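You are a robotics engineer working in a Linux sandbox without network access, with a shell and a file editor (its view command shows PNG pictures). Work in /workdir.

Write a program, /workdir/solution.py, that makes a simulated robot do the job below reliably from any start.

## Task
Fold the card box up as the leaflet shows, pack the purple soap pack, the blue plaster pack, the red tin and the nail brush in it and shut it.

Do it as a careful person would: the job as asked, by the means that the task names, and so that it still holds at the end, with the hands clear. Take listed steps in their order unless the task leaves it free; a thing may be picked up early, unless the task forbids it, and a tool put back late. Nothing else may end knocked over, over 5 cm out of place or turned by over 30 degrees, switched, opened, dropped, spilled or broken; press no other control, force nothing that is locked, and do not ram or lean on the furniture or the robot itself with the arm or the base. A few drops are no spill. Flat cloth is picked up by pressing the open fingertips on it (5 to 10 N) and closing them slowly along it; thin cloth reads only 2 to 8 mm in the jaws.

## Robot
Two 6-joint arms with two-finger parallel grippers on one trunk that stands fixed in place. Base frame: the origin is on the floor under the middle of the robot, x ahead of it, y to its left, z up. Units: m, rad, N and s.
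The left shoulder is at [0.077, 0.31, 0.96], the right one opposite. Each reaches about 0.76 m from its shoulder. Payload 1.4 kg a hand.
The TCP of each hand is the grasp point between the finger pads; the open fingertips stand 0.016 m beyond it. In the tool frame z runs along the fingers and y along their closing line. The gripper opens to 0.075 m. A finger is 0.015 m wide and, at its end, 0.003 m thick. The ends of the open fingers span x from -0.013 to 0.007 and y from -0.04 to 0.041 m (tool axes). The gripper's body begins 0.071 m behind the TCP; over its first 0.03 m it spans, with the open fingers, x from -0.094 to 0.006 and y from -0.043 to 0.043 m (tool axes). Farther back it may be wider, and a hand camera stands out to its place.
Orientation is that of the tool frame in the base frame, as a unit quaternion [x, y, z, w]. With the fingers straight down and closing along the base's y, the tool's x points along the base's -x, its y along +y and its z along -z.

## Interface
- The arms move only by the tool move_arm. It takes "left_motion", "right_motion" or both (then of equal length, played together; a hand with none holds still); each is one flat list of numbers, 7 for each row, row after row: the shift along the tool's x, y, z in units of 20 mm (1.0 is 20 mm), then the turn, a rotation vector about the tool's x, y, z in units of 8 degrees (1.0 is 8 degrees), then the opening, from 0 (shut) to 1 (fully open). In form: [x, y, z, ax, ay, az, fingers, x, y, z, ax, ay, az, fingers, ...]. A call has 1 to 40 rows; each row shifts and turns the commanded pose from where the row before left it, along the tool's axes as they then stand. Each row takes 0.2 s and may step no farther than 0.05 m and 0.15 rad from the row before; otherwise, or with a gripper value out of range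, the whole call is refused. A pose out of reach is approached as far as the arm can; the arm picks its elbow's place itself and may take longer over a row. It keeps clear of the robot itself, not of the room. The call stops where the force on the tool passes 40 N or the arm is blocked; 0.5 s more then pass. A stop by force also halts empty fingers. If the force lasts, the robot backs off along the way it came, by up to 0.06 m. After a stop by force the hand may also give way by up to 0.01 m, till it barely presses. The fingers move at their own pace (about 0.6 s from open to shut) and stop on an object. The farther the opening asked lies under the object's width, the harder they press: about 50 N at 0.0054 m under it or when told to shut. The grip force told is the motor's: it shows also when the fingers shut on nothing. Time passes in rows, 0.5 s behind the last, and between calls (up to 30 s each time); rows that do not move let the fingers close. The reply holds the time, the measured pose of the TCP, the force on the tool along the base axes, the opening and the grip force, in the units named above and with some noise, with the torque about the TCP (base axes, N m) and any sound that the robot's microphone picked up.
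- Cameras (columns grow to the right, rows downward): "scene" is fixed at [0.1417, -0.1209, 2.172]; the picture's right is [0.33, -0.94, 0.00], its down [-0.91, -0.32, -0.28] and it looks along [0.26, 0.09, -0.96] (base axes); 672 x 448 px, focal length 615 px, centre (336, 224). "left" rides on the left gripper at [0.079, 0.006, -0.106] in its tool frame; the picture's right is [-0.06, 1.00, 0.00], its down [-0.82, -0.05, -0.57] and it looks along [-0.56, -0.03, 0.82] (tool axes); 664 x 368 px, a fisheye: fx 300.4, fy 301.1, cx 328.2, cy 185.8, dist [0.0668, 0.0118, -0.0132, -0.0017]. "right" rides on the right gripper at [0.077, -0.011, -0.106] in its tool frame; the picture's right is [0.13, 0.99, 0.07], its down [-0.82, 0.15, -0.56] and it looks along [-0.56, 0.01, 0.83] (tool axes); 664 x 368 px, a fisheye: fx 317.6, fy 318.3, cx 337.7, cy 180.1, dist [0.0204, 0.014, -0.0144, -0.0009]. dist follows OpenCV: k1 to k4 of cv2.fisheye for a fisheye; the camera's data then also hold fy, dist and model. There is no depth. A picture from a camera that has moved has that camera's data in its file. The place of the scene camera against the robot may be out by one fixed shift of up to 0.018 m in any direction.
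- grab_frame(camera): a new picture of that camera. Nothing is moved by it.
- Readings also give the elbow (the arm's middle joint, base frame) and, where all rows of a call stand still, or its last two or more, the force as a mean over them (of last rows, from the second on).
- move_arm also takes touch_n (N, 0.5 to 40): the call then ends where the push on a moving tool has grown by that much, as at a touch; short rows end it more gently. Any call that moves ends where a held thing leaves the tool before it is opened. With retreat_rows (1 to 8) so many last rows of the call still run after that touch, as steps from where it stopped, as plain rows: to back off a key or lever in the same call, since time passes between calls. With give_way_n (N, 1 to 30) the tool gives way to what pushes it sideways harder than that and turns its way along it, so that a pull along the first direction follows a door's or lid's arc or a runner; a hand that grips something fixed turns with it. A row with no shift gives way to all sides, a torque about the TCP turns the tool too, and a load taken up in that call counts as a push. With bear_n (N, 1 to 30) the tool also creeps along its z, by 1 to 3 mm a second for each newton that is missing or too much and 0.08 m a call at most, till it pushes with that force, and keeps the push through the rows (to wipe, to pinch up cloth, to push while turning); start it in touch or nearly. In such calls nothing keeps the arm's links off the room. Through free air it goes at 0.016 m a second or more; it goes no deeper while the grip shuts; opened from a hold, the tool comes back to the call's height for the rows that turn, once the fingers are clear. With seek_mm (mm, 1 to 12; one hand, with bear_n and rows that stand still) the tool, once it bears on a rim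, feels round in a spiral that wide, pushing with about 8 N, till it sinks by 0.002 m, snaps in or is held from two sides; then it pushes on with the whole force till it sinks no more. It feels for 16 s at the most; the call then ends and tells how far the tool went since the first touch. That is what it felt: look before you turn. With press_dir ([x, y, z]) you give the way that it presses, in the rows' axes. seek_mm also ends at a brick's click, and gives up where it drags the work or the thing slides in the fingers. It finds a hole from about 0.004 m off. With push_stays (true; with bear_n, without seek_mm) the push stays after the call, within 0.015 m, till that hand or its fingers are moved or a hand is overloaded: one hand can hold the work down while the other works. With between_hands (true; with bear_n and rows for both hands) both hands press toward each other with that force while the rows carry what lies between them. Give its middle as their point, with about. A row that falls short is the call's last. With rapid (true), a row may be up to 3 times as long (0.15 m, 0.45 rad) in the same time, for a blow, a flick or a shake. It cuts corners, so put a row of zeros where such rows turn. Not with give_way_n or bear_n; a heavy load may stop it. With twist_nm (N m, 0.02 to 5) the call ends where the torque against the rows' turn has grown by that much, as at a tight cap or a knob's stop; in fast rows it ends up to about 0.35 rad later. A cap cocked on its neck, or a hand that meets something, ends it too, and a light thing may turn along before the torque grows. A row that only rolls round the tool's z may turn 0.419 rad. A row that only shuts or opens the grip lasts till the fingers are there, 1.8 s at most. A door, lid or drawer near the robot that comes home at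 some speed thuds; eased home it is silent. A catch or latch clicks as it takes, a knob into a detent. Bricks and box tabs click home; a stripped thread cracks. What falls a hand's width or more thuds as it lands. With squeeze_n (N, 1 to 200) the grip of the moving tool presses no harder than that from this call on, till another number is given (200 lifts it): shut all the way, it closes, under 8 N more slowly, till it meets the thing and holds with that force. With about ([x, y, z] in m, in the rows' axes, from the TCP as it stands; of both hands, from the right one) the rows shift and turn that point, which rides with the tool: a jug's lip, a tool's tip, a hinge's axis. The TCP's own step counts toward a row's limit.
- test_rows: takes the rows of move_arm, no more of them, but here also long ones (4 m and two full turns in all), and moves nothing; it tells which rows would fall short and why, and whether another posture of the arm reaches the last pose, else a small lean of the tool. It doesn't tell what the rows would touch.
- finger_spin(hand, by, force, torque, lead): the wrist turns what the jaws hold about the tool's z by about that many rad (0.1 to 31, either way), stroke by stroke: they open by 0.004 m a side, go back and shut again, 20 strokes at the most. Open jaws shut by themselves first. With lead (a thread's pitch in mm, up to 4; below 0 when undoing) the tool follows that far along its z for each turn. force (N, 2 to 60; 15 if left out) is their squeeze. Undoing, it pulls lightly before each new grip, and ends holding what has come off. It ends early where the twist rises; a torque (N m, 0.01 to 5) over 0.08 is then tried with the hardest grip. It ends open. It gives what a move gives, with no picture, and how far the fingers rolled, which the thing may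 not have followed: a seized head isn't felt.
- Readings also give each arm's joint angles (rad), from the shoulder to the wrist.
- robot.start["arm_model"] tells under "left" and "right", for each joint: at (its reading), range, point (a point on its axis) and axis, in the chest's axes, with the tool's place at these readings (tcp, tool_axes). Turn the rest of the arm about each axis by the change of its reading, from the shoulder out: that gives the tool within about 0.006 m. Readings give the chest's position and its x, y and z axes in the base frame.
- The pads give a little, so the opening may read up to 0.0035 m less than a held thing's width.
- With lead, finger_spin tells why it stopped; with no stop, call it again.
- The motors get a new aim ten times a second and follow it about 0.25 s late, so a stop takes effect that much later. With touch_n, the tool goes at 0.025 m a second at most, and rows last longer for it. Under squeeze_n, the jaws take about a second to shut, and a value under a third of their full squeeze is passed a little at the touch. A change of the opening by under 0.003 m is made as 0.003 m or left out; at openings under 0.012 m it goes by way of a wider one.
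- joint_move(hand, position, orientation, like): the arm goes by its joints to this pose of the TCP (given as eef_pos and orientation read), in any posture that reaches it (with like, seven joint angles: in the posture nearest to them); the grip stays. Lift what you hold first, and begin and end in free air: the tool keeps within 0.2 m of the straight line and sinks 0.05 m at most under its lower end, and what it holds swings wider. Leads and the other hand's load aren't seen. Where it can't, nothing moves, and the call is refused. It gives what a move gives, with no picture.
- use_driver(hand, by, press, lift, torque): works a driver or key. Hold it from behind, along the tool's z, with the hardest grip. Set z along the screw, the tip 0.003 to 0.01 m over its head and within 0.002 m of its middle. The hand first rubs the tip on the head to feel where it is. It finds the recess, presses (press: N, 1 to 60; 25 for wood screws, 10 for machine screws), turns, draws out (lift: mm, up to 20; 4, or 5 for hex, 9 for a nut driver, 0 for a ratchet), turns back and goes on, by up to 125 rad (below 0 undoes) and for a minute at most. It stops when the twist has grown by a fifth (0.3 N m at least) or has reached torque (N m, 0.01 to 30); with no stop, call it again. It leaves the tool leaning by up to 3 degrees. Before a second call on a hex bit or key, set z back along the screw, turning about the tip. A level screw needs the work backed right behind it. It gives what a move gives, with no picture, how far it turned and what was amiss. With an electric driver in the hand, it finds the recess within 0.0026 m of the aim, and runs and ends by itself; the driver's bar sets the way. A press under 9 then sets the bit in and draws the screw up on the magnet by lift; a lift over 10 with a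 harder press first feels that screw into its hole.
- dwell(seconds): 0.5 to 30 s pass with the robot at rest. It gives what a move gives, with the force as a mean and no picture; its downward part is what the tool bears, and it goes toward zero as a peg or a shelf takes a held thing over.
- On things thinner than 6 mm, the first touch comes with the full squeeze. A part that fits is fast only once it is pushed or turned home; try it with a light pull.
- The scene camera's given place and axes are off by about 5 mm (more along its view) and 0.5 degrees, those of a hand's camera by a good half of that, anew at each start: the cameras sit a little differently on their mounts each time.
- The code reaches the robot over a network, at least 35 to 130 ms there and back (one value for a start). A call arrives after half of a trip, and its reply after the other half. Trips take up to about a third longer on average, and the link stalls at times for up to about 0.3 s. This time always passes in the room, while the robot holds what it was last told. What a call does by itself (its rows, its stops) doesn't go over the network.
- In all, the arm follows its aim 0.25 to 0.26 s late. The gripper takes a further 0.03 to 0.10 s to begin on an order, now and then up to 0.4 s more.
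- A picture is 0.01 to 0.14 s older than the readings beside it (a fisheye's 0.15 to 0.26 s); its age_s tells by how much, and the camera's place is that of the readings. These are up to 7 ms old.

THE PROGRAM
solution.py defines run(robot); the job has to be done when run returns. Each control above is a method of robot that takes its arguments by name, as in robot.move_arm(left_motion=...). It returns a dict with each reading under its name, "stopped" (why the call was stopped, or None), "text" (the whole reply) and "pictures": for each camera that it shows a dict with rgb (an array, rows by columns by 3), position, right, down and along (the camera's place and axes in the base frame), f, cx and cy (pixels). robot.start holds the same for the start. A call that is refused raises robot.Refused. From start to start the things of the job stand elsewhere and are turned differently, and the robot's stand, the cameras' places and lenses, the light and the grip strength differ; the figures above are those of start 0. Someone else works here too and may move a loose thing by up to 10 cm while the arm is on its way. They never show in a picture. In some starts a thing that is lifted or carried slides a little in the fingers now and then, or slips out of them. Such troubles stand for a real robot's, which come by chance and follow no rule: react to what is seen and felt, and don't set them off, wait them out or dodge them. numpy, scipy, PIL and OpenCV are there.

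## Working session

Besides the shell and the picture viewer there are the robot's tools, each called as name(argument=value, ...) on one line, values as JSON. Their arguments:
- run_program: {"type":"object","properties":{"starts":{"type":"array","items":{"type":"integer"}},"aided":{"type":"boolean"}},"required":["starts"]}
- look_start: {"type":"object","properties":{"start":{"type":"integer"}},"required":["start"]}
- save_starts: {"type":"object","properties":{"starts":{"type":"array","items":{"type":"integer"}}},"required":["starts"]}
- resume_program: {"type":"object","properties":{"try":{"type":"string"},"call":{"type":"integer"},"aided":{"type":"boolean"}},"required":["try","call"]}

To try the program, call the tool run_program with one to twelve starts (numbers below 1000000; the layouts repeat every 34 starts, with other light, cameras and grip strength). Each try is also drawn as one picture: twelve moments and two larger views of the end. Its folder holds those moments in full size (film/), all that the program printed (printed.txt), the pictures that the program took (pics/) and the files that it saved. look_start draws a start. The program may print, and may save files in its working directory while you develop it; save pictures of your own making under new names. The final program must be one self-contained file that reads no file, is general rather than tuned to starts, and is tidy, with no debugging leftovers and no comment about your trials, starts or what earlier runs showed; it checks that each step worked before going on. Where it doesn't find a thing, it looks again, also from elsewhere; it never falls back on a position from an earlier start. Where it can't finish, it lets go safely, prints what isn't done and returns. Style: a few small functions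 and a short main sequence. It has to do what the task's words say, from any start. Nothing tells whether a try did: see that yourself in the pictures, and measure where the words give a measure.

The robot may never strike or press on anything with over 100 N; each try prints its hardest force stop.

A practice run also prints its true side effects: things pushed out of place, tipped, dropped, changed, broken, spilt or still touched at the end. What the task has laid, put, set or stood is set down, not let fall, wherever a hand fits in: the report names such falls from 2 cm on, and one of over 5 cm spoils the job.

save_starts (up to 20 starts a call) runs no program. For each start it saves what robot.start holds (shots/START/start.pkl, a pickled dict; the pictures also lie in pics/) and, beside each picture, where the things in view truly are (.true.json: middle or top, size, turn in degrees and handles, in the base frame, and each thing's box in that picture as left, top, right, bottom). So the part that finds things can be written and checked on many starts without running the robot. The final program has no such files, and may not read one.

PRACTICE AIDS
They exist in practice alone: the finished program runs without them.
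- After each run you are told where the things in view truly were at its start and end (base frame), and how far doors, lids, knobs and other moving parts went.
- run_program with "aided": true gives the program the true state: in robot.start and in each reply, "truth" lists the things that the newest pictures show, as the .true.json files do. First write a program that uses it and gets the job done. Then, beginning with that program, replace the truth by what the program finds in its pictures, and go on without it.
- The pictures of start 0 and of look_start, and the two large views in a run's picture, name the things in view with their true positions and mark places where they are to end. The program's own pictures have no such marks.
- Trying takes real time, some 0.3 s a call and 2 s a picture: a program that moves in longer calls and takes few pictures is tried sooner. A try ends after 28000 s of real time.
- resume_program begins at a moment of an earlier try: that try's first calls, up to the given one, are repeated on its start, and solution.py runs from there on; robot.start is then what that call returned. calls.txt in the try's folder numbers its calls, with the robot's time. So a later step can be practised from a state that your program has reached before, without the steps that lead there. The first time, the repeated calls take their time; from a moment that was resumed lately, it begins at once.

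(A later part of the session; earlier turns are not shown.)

View /workdir/v/m.png

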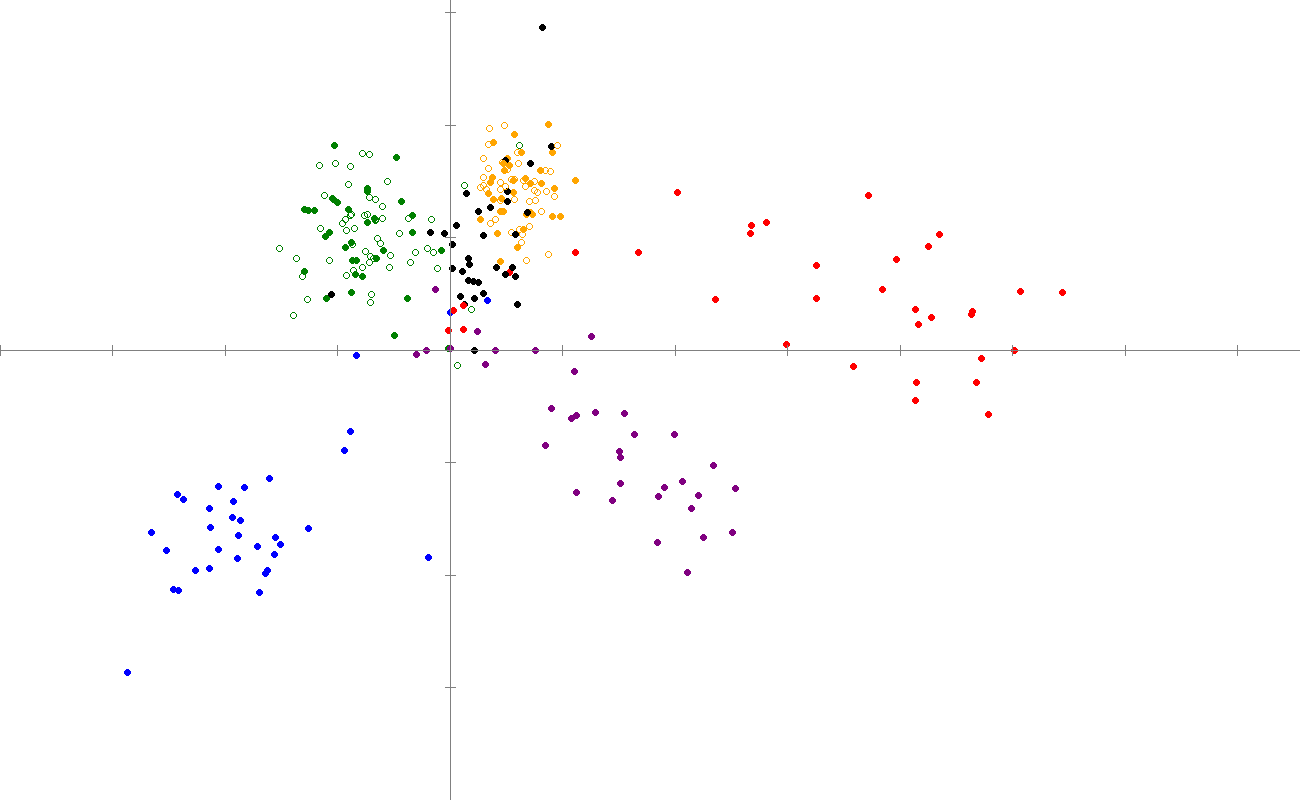

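View /workdir/v/m1.png

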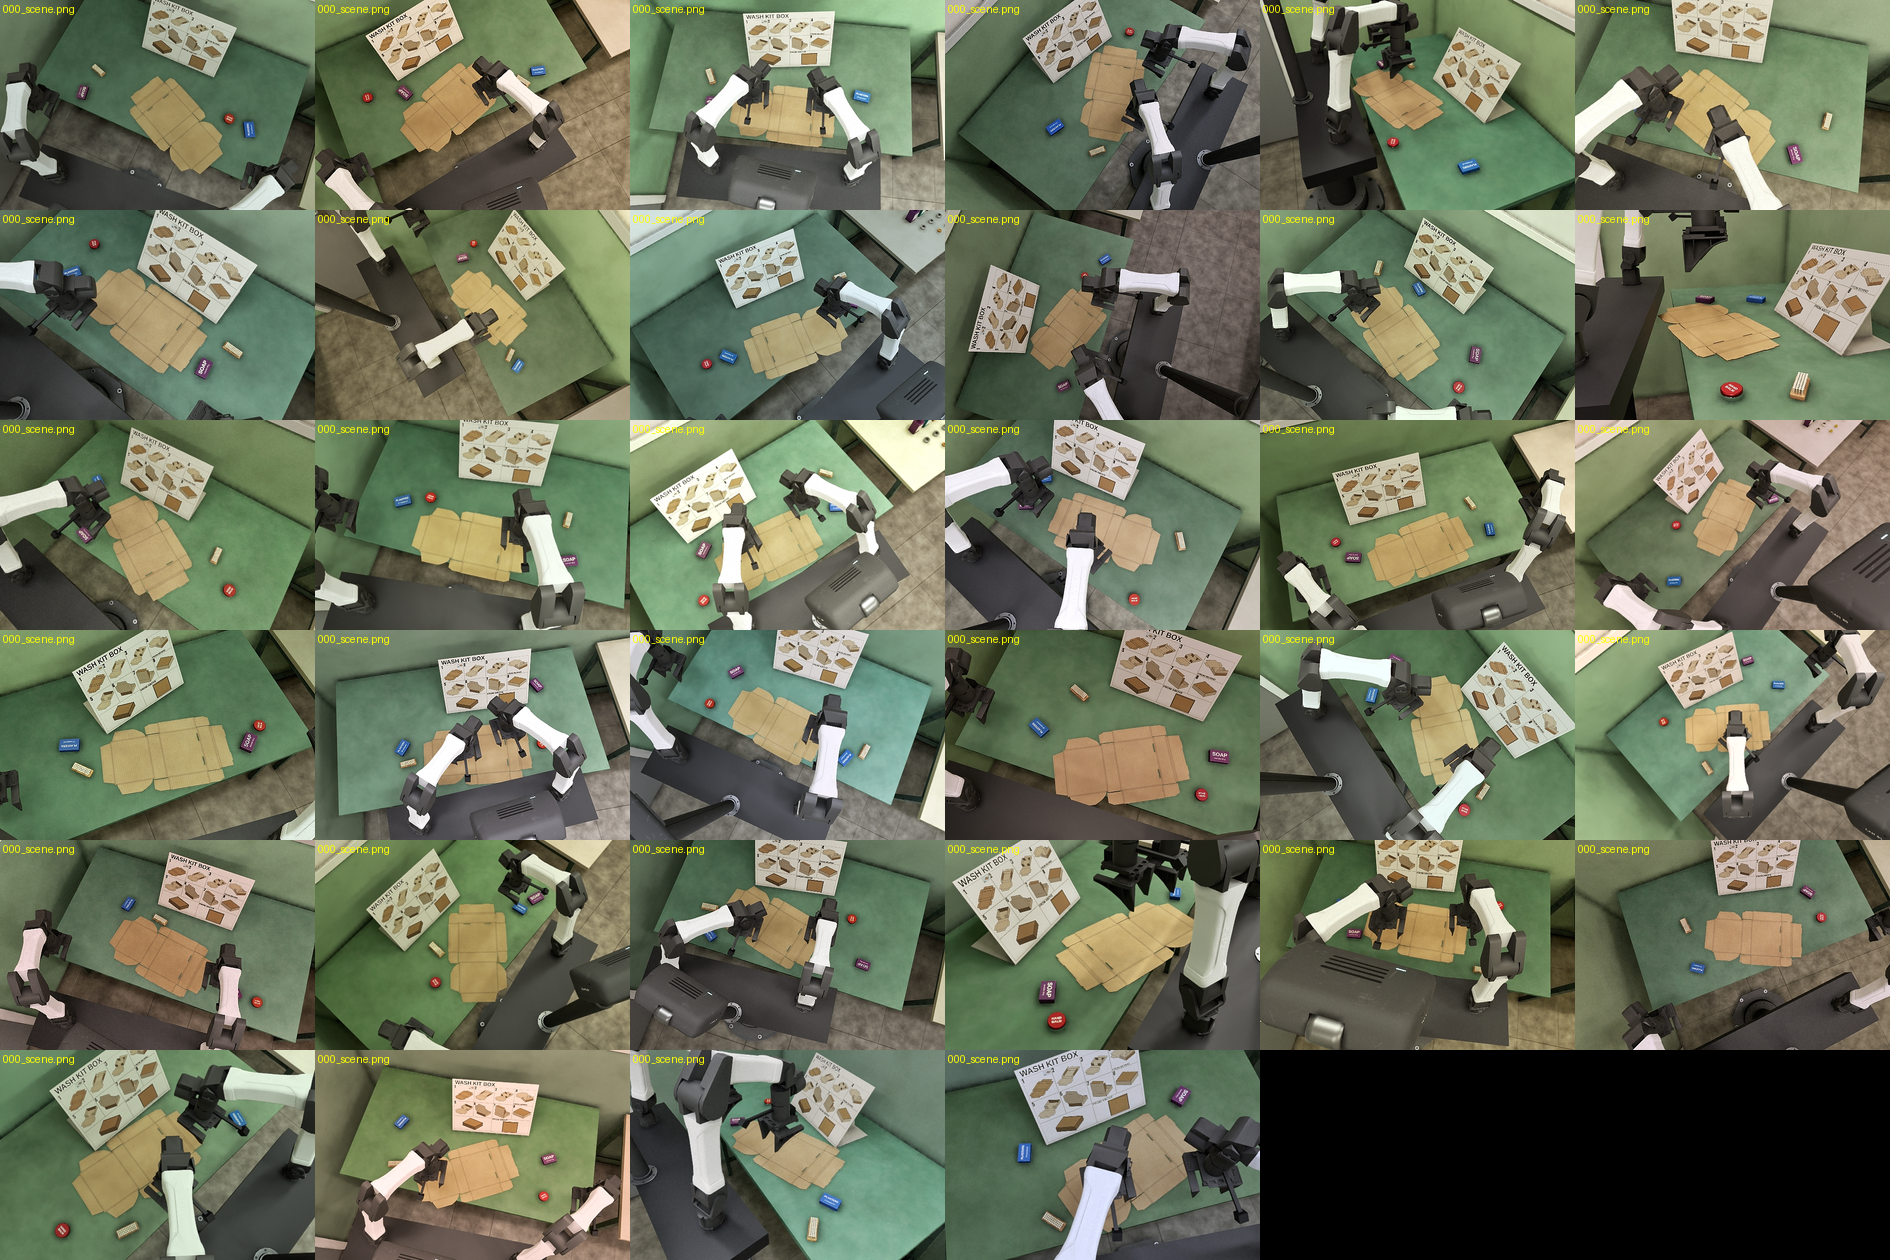

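```bash
cd /workdir; ls; ls dev dev/src; wc -l dev/src/*
```

```text
dev
pics
runs
shots
solution.py
start0
v
dev:
aid.py
b.sh
cal0.py
cal1.py
cal16.py
cal2.py
cam0.py
dry.py
e1.py
e2.py
feas.py
fit0.py
lay.py
lg.py
mont.py
old
p.sh
self2.py
self3.py
src
v.sh

dev/src:
10_kin.py
20_card.py
30_arm.py
60_bench.py
70_fold.py
75_pack.py
78_shut.py
  133 dev/src/10_kin.py
   78 dev/src/20_card.py
  163 dev/src/30_arm.py
  132 dev/src/60_bench.py
  356 dev/src/70_fold.py
   38 dev/src/75_pack.py
   77 dev/src/78_shut.py
  977 total
```

```bash
cd /workdir/dev; cat src/10_kin.py src/20_card.py
```

```text
from itertools import product

import cv2
import numpy as np
from scipy.ndimage import gaussian_filter1d, map_coordinates
from scipy.optimize import least_squares
from scipy.spatial.transform import Rotation


class Trouble(Exception):
    """A step went wrong."""


# ---------------------------------------------------------------- poses (mm, degrees; single or stacked)

X, Y, Z = np.eye(3)
DOWN = np.diag([-1.0, 1.0, -1.0, 1.0])


def sin(degrees):
    return np.sin(np.radians(degrees))


def cos(degrees):
    return np.cos(np.radians(degrees))


def atan(y, x):
    return np.degrees(np.arctan2(y, x))


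def length(v):
    return np.linalg.norm(v, axis=-1)


def unit(v):
    return v / (length(v)[..., None] + 1e-12)


def shift(x=0.0, y=0.0, z=0.0):
    out = np.tile(np.eye(4), np.broadcast(x, y, z).shape + (1, 1))
    out[..., 0, 3], out[..., 1, 3], out[..., 2, 3] = x, y, z
    return out


def turn(axis, degrees):
    cross, angle = np.zeros((4, 4)), np.asarray(degrees, float)[..., None, None]
    cross[[2, 0, 1], [1, 2, 0]] = axis
    cross = cross - cross.T
    return np.eye(4) + sin(angle) * cross + (1 - cos(angle)) * (cross @ cross)


def turn_of(frame):
    return Rotation.from_matrix(frame[:3, :3]).as_rotvec(degrees=True)


def nudge(move, twist):
    return shift(*move) @ turn(unit(twist), length(twist))


def inverse(frame):
    return np.linalg.inv(frame)


def carry(frame, points):
    """Points given in a frame, in that frame's parent."""
    points = np.asarray(points, float)
    origin = frame[..., :3, 3] if points.ndim == 1 else frame[..., None, :3, 3]
    return points @ np.swapaxes(frame[..., :3, :3], -1, -2) + origin


def blend(a, b, share):
    step = inverse(a) @ b
    return a @ nudge(share * step[:3, 3], share * turn_of(step))


# ---------------------------------------------------------------- arm geometry

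SIDE = {"left": 1, "right": -1}
LINKS = [((0, 0, 0), Z), ((20, 0, 0), Y), ((0, 0, 264), Y), ((245, 0, 60), Y), ((0, 0, -74), X), ((0, 0, 0), Z)]
LOW = np.array([-148.0, -88, -88, -178, -88, -118])
HIGH = np.array([148.0, 118, 85, -1, 88, 118])
TIP = shift(z=16)  # the fingertips' frame in the tool frame
FLANGE = shift(-44, 0, -166.3) @ DOWN @ TIP
JAW = 75.0
BULK = np.array(  # the arm as balls (link, centre, radius); the last three are the fingers
    [(6, x, y, -100, 15) for x in (-82, -44, -6) for y in (-32, 32)]
    + [(6, -44, 0, -135, 31), (6, 45, 0, -131, 12), (6, 88, 0, -133, 24), (6, -50, 0, -65, 12)]
    + [(4, 0, 0, -5, 34), (3, 69, 0, -76, 36), (3, 52, 0, -38, 32), (3, 5, 0, 0, 50)]
    + [(2, x, 0, 60, 39) for x in (200, 150, 100, 50)]
    + [(6, -18, 0, -65, 26), (6, -15, 0, -38, 18), (6, -6, 0, -18, 12)],
    float,
)
RADIUS = BULK[:, 4]


def joints_of(reply, side):
    q, s = np.degrees(reply[side + "_joint angles"]), SIDE[side]
    return np.array([-s * q[0], q[1], q[3] - 90, q[4] - 90, s * (q[5] - 90), s * q[6]])


def tip_of(reply, side):
    twist = Rotation.from_quat(reply[side + "_orientation"]).as_rotvec(degrees=True)
    return nudge(1000 * np.array(reply[side + "_eef_pos"]), twist) @ TIP


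def shoulder(side):
    return np.array([60.0, 300 * SIDE[side], 960])


def link_frames(side, joints):
    """The frames of the six joints and, last, of the fingertips."""
    frame, out = shift(*shoulder(side)), []
    for k, (offset, axis) in enumerate(LINKS):
        frame = frame @ shift(*offset) @ turn(axis, joints[..., k])
        out.append(frame)
    return out + [frame @ FLANGE]


def solve_joints(side, tips):
    """Joint angles for fingertip poses and their margin to the limits (negative: out of reach)."""
    flange = tips @ inverse(FLANGE)
    x, y, z = np.moveaxis(flange[..., :3, 3] - shoulder(side), -1, 0)
    m = turn(Z, -atan(y, x)) @ flange
    pitch = atan(m[..., 0, 2], m[..., 2, 2])
    out, up = np.hypot(x, y) - 20 + 74 * sin(pitch), z + 74 * cos(pitch)
    span, upper, fore = np.hypot(out, up), 264, np.hypot(245, 60)
    bend = np.degrees(np.arccos(np.clip((span**2 - upper**2 - fore**2) / (2 * upper * fore), -1, 1)))
    lift = atan(out, up) - atan(fore * sin(bend), upper + fore * cos(bend))
    elbow = bend - atan(245, 60)
    sway, roll = -atan(m[..., 1, 2], length(m[..., 1, :2])), atan(m[..., 1, 0], m[..., 1, 1])
    joints = np.stack([atan(y, x), lift, elbow, pitch - lift - elbow, sway, roll], axis=-1)
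    return joints, np.minimum(np.minimum(joints - LOW, HIGH - joints).min(-1), (upper + fore - span) / 2)


# ---------------------------------------------------------------- the blank
# Its frame: origin in the middle of the bottom, in the card's mid-plane, y toward the lid.

HALF = 1.5  # half the card's thickness
SIDES, WINGS = [("side", 1), ("side", -1)], [("wing", 1), ("wing", -1)]
EARS = [("ear", s, end) for end in (1, -1) for s in (1, -1)]


def mirrored(half):
    return half + [(-x, y) for x, y in half[::-1]]


def cut_pattern():
    """Each panel's parent, a point on its crease, its direction from there and its outline."""
    tabbed = [(37, -187.5), (38, -190.3), (69, -190.3), (70, -187.5), (91.5, -187.5), (94, -139.4)]
    cut = {
        "bottom": (None, (0, 0), X, mirrored([(96.6, -81.6), (96.6, 81.6)])),
        "front": ("bottom", (0, -81.6), -Y, mirrored([(98, -132.7), (98, -81.6)])),
        "rim": ("front", (0, -132.7), -Y, mirrored([(94, -139.4), (94, -132.7)])),
        "inner": ("rim", (0, -139.4), -Y, mirrored(tabbed)),
        "back": ("bottom", (0, 81.6), Y, mirrored([(98, 81.6), (98, 132.5)])),
        "lid": ("back", (0, 132.5), Y, mirrored([(93.5, 132.5), (93.5, 285.6)])),
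        "flap": ("lid", (0, 285.6), Y, mirrored([(88, 285.6), (76.5, 328)])),
    }
    side = np.array([(96.6, -78.3), (147.8, -78.3), (147.8, 78.3), (96.6, 78.3)])
    ear = np.array([(100, 78.3), (145.5, 78.3), (145.5, 119), (135.5, 137), (100, 137)])
    wing = np.array([(92, 140), (103, 143), (113, 151), (125, 167), (135.5, 187), (135.5, 262.5), (92, 279)])
    for s in (1, -1):
        cut["side", s] = ("bottom", (96.6 * s, 0), s * X, side * (s, 1))
        cut["wing", s] = ("lid", (92 * s, 225), s * X, wing * (s, 1))
        for end in (1, -1):
            cut["ear", s, end] = (("side", s), (96.6 * s, 78.3 * end), end * Y, ear * (s, end))
    return cut


CUT = cut_pattern()
PARENT = {name: part[0] for name, part in CUT.items()}
# A crease's frame has x into its panel and z off the card's inner face.
CREASE = {name: shift(*at) @ turn(Z, atan(out[1], out[0])) for name, (_, at, out, _) in CUT.items()}
OUTLINE = {name: carry(inverse(CREASE[name]), np.pad(part[3], ((0, 0), (0, 1)))) for name, part in CUT.items()}
DEPTH = {name: outline[:, 0].max() for name, outline in OUTLINE.items()} | {"inner": 48.1}
GRID = {name: np.array([(x, y, 0) for x, y in product(*(np.linspace(a, b, int(b - a) // 20 + 2) for a, b in zip(o.min(0), o.max(0)[:2])))])
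        for name, o in OUTLINE.items()}


def panel_frames(place, angles):
    """The frame of each panel at its crease, for a blank at this place folded by these angles."""
    frames = {}
    for name, parent in PARENT.items():
        flat = frames[parent] @ inverse(CREASE[parent]) if parent else place @ angles.get("tipped", np.eye(4))
        frames[name] = flat @ CREASE[name] @ turn(-Y, angles.get(name, 0))
    return frames


def card_points(frames):
    """Points all over these panels."""
    return np.concatenate([carry(frame, GRID[name]) for name, frame in frames.items()])


def card_distance(points, frames):
    """How far each point is from the nearest of these panels."""
    gap = np.full(points.shape[:-1], np.inf)
    for name, frame in frames.items():
        local = carry(inverse(frame), points)
        gap = np.minimum(gap, length(local - np.clip(local, OUTLINE[name].min(0), OUTLINE[name].max(0))))
    return gap - HALF


def springs_to(angle):
    """Where a crease comes to rest after it was bent this far."""
    return 0.635 * angle - 14


def strain(name, angle, rest):
    """The moment (N mm) that holds a crease at this angle."""
    return 0.72 * np.ptp(OUTLINE[name][:, 1]) * np.clip((angle - rest) / (0.5 * rest + 18), -1, 1)
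```

```bash
cd /workdir/dev; cat src/30_arm.py src/60_bench.py
```

```text
# ---------------------------------------------------------------- moving an arm

STIFFNESS = np.radians([80, 80, 80, 10, 10, 10])  # N m a degree
FRICTION = np.array([0.2, 0.18, 0.77, 0.63, 0.63, 0.5])  # degrees that a joint trails its aim


def step(tip, jaw, force=(0, 0, 0), lever=0.0, at=None):
    """A point of a path; the force is exerted at that point, or that far from the middle along the closing line."""
    return tip, jaw, np.r_[force, np.cross(lever * tip[:3, 1] if at is None else at - tip[:3, 3], force) / 1000]


class Arm:
    """One arm. Its soft joints are aimed ahead by their friction and by the load that is wanted."""

    def __init__(self, robot, side):
        self.robot, self.side, self.other, self.adrift = robot, side, None, False
        self.error = np.zeros(15)  # of the joints' zeros, the shoulder's place and the camera's mount
        self.read(robot.start)
        self.jaw = self.width
        self.restart()

    def read(self, reply):
        self.reply, self.joints = reply, joints_of(reply, self.side)
        self.width = 1000 * reply[self.side + "_width"]

    def restart(self):
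        self.aim, self.goal, self.target = tip_of(self.reply, self.side), self.joints, self.tip(self.joints)
        self.lead, self.load = np.zeros(6), np.zeros(6)

    def tip(self, joints, error=None):
        error = self.error if error is None else error
        return shift(*error[6:9]) @ link_frames(self.side, joints + error[:6])[-1]

    def solve(self, tips):
        joints, _ = solve_joints(self.side, shift(*-self.error[6:9]) @ tips)
        joints = joints - self.error[:6]
        return joints, np.minimum(np.minimum(joints - LOW, HIGH - joints).min(-1), (joints[..., 2] + 64) / 2)

    def balls(self, joints):
        frames = link_frames(self.side, joints + self.error[:6])
        return np.stack([carry(frames[int(b[0])], b[1:4]) for b in BULK], axis=-2) + self.error[6:9]

    def levers(self, joints):
        """The joints' torques for each unit of force and moment at the fingertips."""
        *frames, tip = link_frames(self.side, joints)
        axes = np.array([frame[:3, :3] @ axis for frame, (_, axis) in zip(frames, LINKS)])
        return np.c_[np.cross(axes, tip[:3, 3] - np.array(frames)[:, :3, 3]) / 1000, axes]

    def drag(self, joints):
        """The shoulder's friction grows with the weight that it holds out."""
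        frames = link_frames(self.side, joints)
        reach = [length((frames[k][:3, 3] - shoulder(self.side))[:2]) - 20 for k in (2, 3, 4, 6)]
        return FRICTION + np.eye(6)[1] * abs(np.dot(reach, (1.2, 0.48, 1.2, 0.34))) / 1000

    def aim_for(self, tip, load):
        joints, margin = self.solve(tip)
        if margin < -5:
            raise Trouble(f"out of the {self.side} hand's reach")
        drag = self.drag(joints)
        lead = self.lead + 10 * (joints - self.goal)
        self.lead = np.clip(lead, np.minimum(-drag, self.lead), np.maximum(drag, self.lead))
        self.goal, self.target, self.load = joints, tip, load
        aim = joints + self.lead + self.levers(joints) @ load / STIFFNESS
        return link_frames(self.side, np.clip(aim, LOW, HIGH))[-1]

    def note(self, reply):
        cut_short = reply["stopped"] or "out of reach" in reply["text"]
        for arm in (self, self.other):
            arm.read(reply)
            if cut_short:
                arm.restart()
                arm.adrift = True
        if cut_short:
            raise Trouble(reply["stopped"] or f"the {self.side} hand fell short")

    def regain(self):
        """Make the commanded pose known again, after a call that was cut short."""
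        tool = self.aim @ inverse(TIP)
        self.note(self.robot.joint_move(hand=self.side, position=(tool[:3, 3] / 1000).tolist(),
                                        orientation=Rotation.from_matrix(tool[:3, :3]).as_quat().tolist(),
                                        like=self.reply[self.side + "_joint angles"]))
        self.adrift = False

    def send(self, aims, **options):
        play({self: aims}, **options)

    def move(self, *path, **options):
        together({self: path}, **options)

    def grip(self, jaw, squeeze=200):
        self.send([(self.aim, jaw)] * 3, squeeze_n=squeeze)

    def settle(self, within=1.5):
        """Work off what the joints still lack."""
        for _ in range(4):
            if length((self.tip(self.joints) - self.target)[:3, 3]) < within:
                return
            lack, drag = self.goal - self.joints, self.drag(self.goal)
            lead = np.where(np.sign(lack) * self.lead > drag / 2, self.lead + lack, 0.75 * np.sign(lack) * drag)
            self.lead = np.clip(np.where(abs(lack) < 0.08, self.lead, lead), -2 * drag, 2 * drag)
            self.send([(self.aim_for(self.target, self.load), self.jaw)] * 2)

    def insist(self, direction, within=2, tries=8):
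        """Push harder in this direction till the fingertips get there."""
        for _ in range(tries):
            lack = (self.target - self.tip(self.joints))[:3, 3] @ direction
            if lack < within:
                return
            self.move((self.target, self.jaw, self.load + np.r_[direction * min(0.2 * lack + 0.3, 1.5), 0, 0, 0]))

    def push(self):
        """The force that the fingertips exert, from how far the joints trail."""
        weight = 1 / (self.drag(self.joints) * STIFFNESS)
        torque = (solve_joints(self.side, self.aim)[0] - self.joints - self.lead) * STIFFNESS
        return np.linalg.lstsq(self.levers(self.joints)[:, :3] * weight[:, None], torque * weight, rcond=None)[0]

    def stance(self, points, lean=0, sway=0, roll=0):
        """Fingers down at these points, leaning back toward the shoulder and sideways, and rolled."""
        x, y, z = np.moveaxis(np.asarray(points, float), -1, 0)
        bearing = atan(y - shoulder(self.side)[1], x - shoulder(self.side)[0])
        return shift(x, y, z) @ turn(Z, bearing) @ turn(-Y, lean) @ turn(X, sway) @ turn(Z, roll) @ DOWN


def play(aims, **options):
    """Play equally long lists of (aim, jaw), one for each arm that moves, as rows."""
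    rows, first = {arm: [] for arm in aims}, next(iter(aims))
    for point in zip(*aims.values()):
        ways = [TIP @ inverse(arm.aim) @ aim @ inverse(TIP) for arm, (aim, _) in zip(aims, point)]
        count = int(max(max(length(way[:3, 3]) / 45, length(turn_of(way)) / 8) for way in ways)) + 1
        for arm, way, (aim, jaw) in zip(aims, ways, point):
            marks = [blend(np.eye(4), way, k / count) for k in range(count + 1)]
            for part in inverse(marks[:-1]) @ marks[1:]:
                rows[arm].append([*part[:3, 3] / 20, *turn_of(part) / 8, np.clip(jaw / JAW, 0, 1)])
            arm.aim, arm.jaw = aim, jaw
    for k in range(0, len(rows[first]), 40):
        reply = first.robot.move_arm(**{arm.side + "_motion": np.ravel(rows[arm][k:k + 40]).tolist() for arm in aims}, **options)
        if "left the tool" in (reply["stopped"] or ""):  # also said when card gives way in the jaws: go on
            for arm in (first, first.other):
                arm.aim = tip_of(reply, arm.side)
            near = np.argmin([length((aim - first.aim)[:3].ravel() * np.tile((50, 50, 50, 1), 3)) for aim, _ in aims[first]])
            if first.other not in aims:
                first.other.send([(first.other.aim_for(first.other.target, first.other.load), first.other.jaw)])
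            return play({arm: rest[near:] for arm, rest in aims.items()}, **options)
        first.note(reply)


def together(paths, pace=25, **options):
    """The arms go through their steps in straight lines and in time with each other, pace mm a row."""
    aims, jaws = {arm: [] for arm in paths}, {arm: arm.jaw for arm in paths}
    for steps in zip(*paths.values()):
        count = 0
        for arm, (tip, jaw, _) in zip(paths, steps):
            way = inverse(arm.target) @ tip
            count = max(count, length(way[:3, 3]) / pace, abs(jaw - jaws[arm]) / pace, length(turn_of(way)) / min(6, pace))
        for arm, (tip, jaw, load) in zip(paths, steps):
            start, start_load = arm.target, arm.load
            for share in np.linspace(0, 1, int(count) + 2)[1:]:
                aim = arm.aim_for(blend(start, tip, share), start_load + share * (load - start_load))
                aims[arm].append((aim, jaws[arm] + share * (jaw - jaws[arm])))
            jaws[arm] = jaw
    play({arm: way + way[-1:] for arm, way in aims.items()}, **options)


# ---------------------------------------------------------------- the two arms at the table

TUCKED = np.array([0.0, 0, 5, -12, 0, 0])  # hand drawn in and up
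PLATE = (180, np.inf, 895)  # front and top of what the arms stand on
CLEAR, AMPLE = 5.0, 14.0  # mm of room (or thirds of a degree to a joint's end) that do, and that are plenty


class Bench:
    """The arms, and what is known of the blank and the table."""

    def __init__(self, robot):
        self.robot, self.arms = robot, [Arm(robot, side) for side in SIDE]
        self.arms[0].other, self.arms[1].other = self.arms[::-1]
        self.place, self.angles, self.table = None, dict.fromkeys(PARENT, 0.0), None

    def frames(self, state=None, place=np.eye(4)):
        return panel_frames(place, self.angles | (state or {}))

    def lid_arm(self):
        return max(self.arms, key=lambda arm: SIDE[arm.side] * self.place[1, 1])

    def room(self, arm, joints, place, state=None, fingers=True, avoid=None):
        """The least room round the arm in these postures: to the table, the robot, the card and the balls to avoid."""
        count = len(RADIUS) - 3 * (not fingers)
        balls, radius = arm.balls(joints)[..., :count, :], RADIUS[:count]
        raised = {k: f for k, f in self.frames(state).items() if carry(f, OUTLINE[k])[:, 2].max() > 6}
        gap = card_distance(carry(inverse(place), balls), raised)
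        gap = np.minimum(gap, balls[..., 2] - place[2, 3] + 30 * (np.arange(count) >= len(RADIUS) - 3))
        gap = np.minimum(gap, self.table.distance(balls))
        gap = np.minimum(gap, length(np.maximum(balls - PLATE, 0)))
        gap = np.minimum(gap, length((balls - shoulder(arm.side))[..., :2]) - 70 + np.maximum(balls[..., 2] - 1060, 0))
        if avoid is not None:
            apart = length(balls[..., None, None, :] - avoid.reshape(-1, len(RADIUS), 3)) - RADIUS
            gap = np.minimum(gap, apart.min((-1, -2)) - 15)
        return (gap - radius).min(-1)

    def rate(self, arm, ways, states, place, **checks):
        """The room that each way (poses in the blank's frame, one for each state of the card) leaves this arm."""
        joints, margin = arm.solve(place @ ways)
        score = np.minimum(3 * margin.min(-1), AMPLE)
        for k, state in enumerate(states):
            ok = score > 0
            if ok.any():
                score[ok] = np.minimum(score[ok], self.room(arm, joints[ok, k], place, state, **checks))
        return score

    def scores(self, ways, states, place, arms=None, **checks):
        return np.array([self.rate(arm, ways, states, place, **checks) for arm in arms or self.arms])

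    def choose(self, options, way, states, cost, arms=None, may_slide=True, **checks):
        """The best arm and option for a stroke; the blank is first slid elsewhere if none suits."""
        options, arms = list(options), arms or self.arms
        ways, costs = np.array([way(*option) for option in options]), np.array([cost(*option) for option in options])

        def scores(place):
            return self.scores(ways, states, place, arms, **checks)

        for _ in range(3 * may_slide):
            if scores(self.place).max() >= CLEAR:
                break
            slide(self, self.nearest_place(lambda place: scores(place).max()))
        score = scores(self.place)
        if score.max() < 0:
            raise Trouble("no hand gets there")
        a, k = np.unravel_index(np.argmax(score - costs - 10 * np.maximum(CLEAR - score, 0)), score.shape)
        return arms[a], options[k]

    def nearest_place(self, score):
        moves = np.array(list(product(range(-140, 81, 20), range(-240, 241, 30), range(-64, 65, 8))))
        best = CLEAR, None
        for dx, dy, yaw in moves[np.argsort(length(moves * (1, 1, 4)))]:
            place = shift(dx, dy) @ self.place @ turn(Z, yaw)
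            if self.table.takes(self.frames(), self.place, place):
                best = max(best, (score(place), place), key=lambda pair: pair[0])
                if best[0] > 2 * CLEAR:
                    break
        if best[1] is None:
            raise Trouble("no place on the table suits")
        return best[1]

    def travel(self, arm, tip, jaw):
        """Go through free air, drawing the hand in as far as that takes."""
        start, end = arm.goal, arm.solve(tip)[0]
        best = None
        for tuck in (0, 0.2, 0.4, 0.7, 1):
            corners = [start, *(j + tuck * (TUCKED - j) * (0, 1, 1, 1, 1, 0) for j in (start, end)), end]
            path = np.concatenate([np.linspace(a, b, int(abs(b - a).max() / 5) + 2)[1:] for a, b in zip(corners, corners[1:])])
            room = self.room(arm, path, self.place, avoid=arm.other.balls(arm.other.joints))
            if best is None or room.min() > best[0] + 2:
                best = room.min(), path
            if room.min() >= min(25, room[0] - 1, room[-1] - 1):
                break
        arm.move(*(step(pose, jaw) for pose in arm.tip(best[1])), pace=45)

    def park(self, *arms):
        for arm in arms or self.arms:
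            rest = TUCKED + np.eye(6)[0] * 55 * SIDE[arm.side]
            if abs(arm.goal - rest).max() > 8:
                self.travel(arm, arm.tip(rest), arm.jaw)
            if arm.adrift:
                arm.regain()

    def press(self, arm, tip, jaw, force):
        self.travel(arm, shift(z=90) @ tip, jaw)
        arm.move(step(shift(z=12) @ tip, jaw))
        arm.move(step(tip, jaw), step(tip, jaw, force), pace=6)

    def lift(self, arm, height=70):
        tip = arm.tip(arm.joints)
        arm.move(step(tip, arm.jaw), step(shift(z=height) @ tip, arm.jaw), pace=14)

    def hold(self, worker, way, spots, states, force, idle=True):
        """The other hand pins the blank at the first of these spots that leaves the worker its way."""
        arm, local = worker.other, inverse(self.place)

        def poses(k, *stance):
            tip = arm.stance(carry(self.place, (*spots[k], HALF)[:3]), *stance)
            return [local @ tip] * len(states) + [local @ shift(z=90) @ tip]

        options = product(range(len(spots)), (5, 20, 35), (-25, 0, 25), (-70, -35, 0, 35, 70))
        _, option = self.choose(options, poses, states, lambda k, lean, sway, roll: k + np.hypot(lean, sway) / 20 + abs(roll) / 100,
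                                [arm], False, avoid=worker.balls(worker.solve(self.place @ np.array(way))[0]))
        if idle:
            self.park(worker)
        self.press(arm, self.place @ poses(*option)[0], 2, force)

    def let_go(self, worker):
        self.park(worker)
        self.lift(worker.other)
        self.park(worker.other)
```

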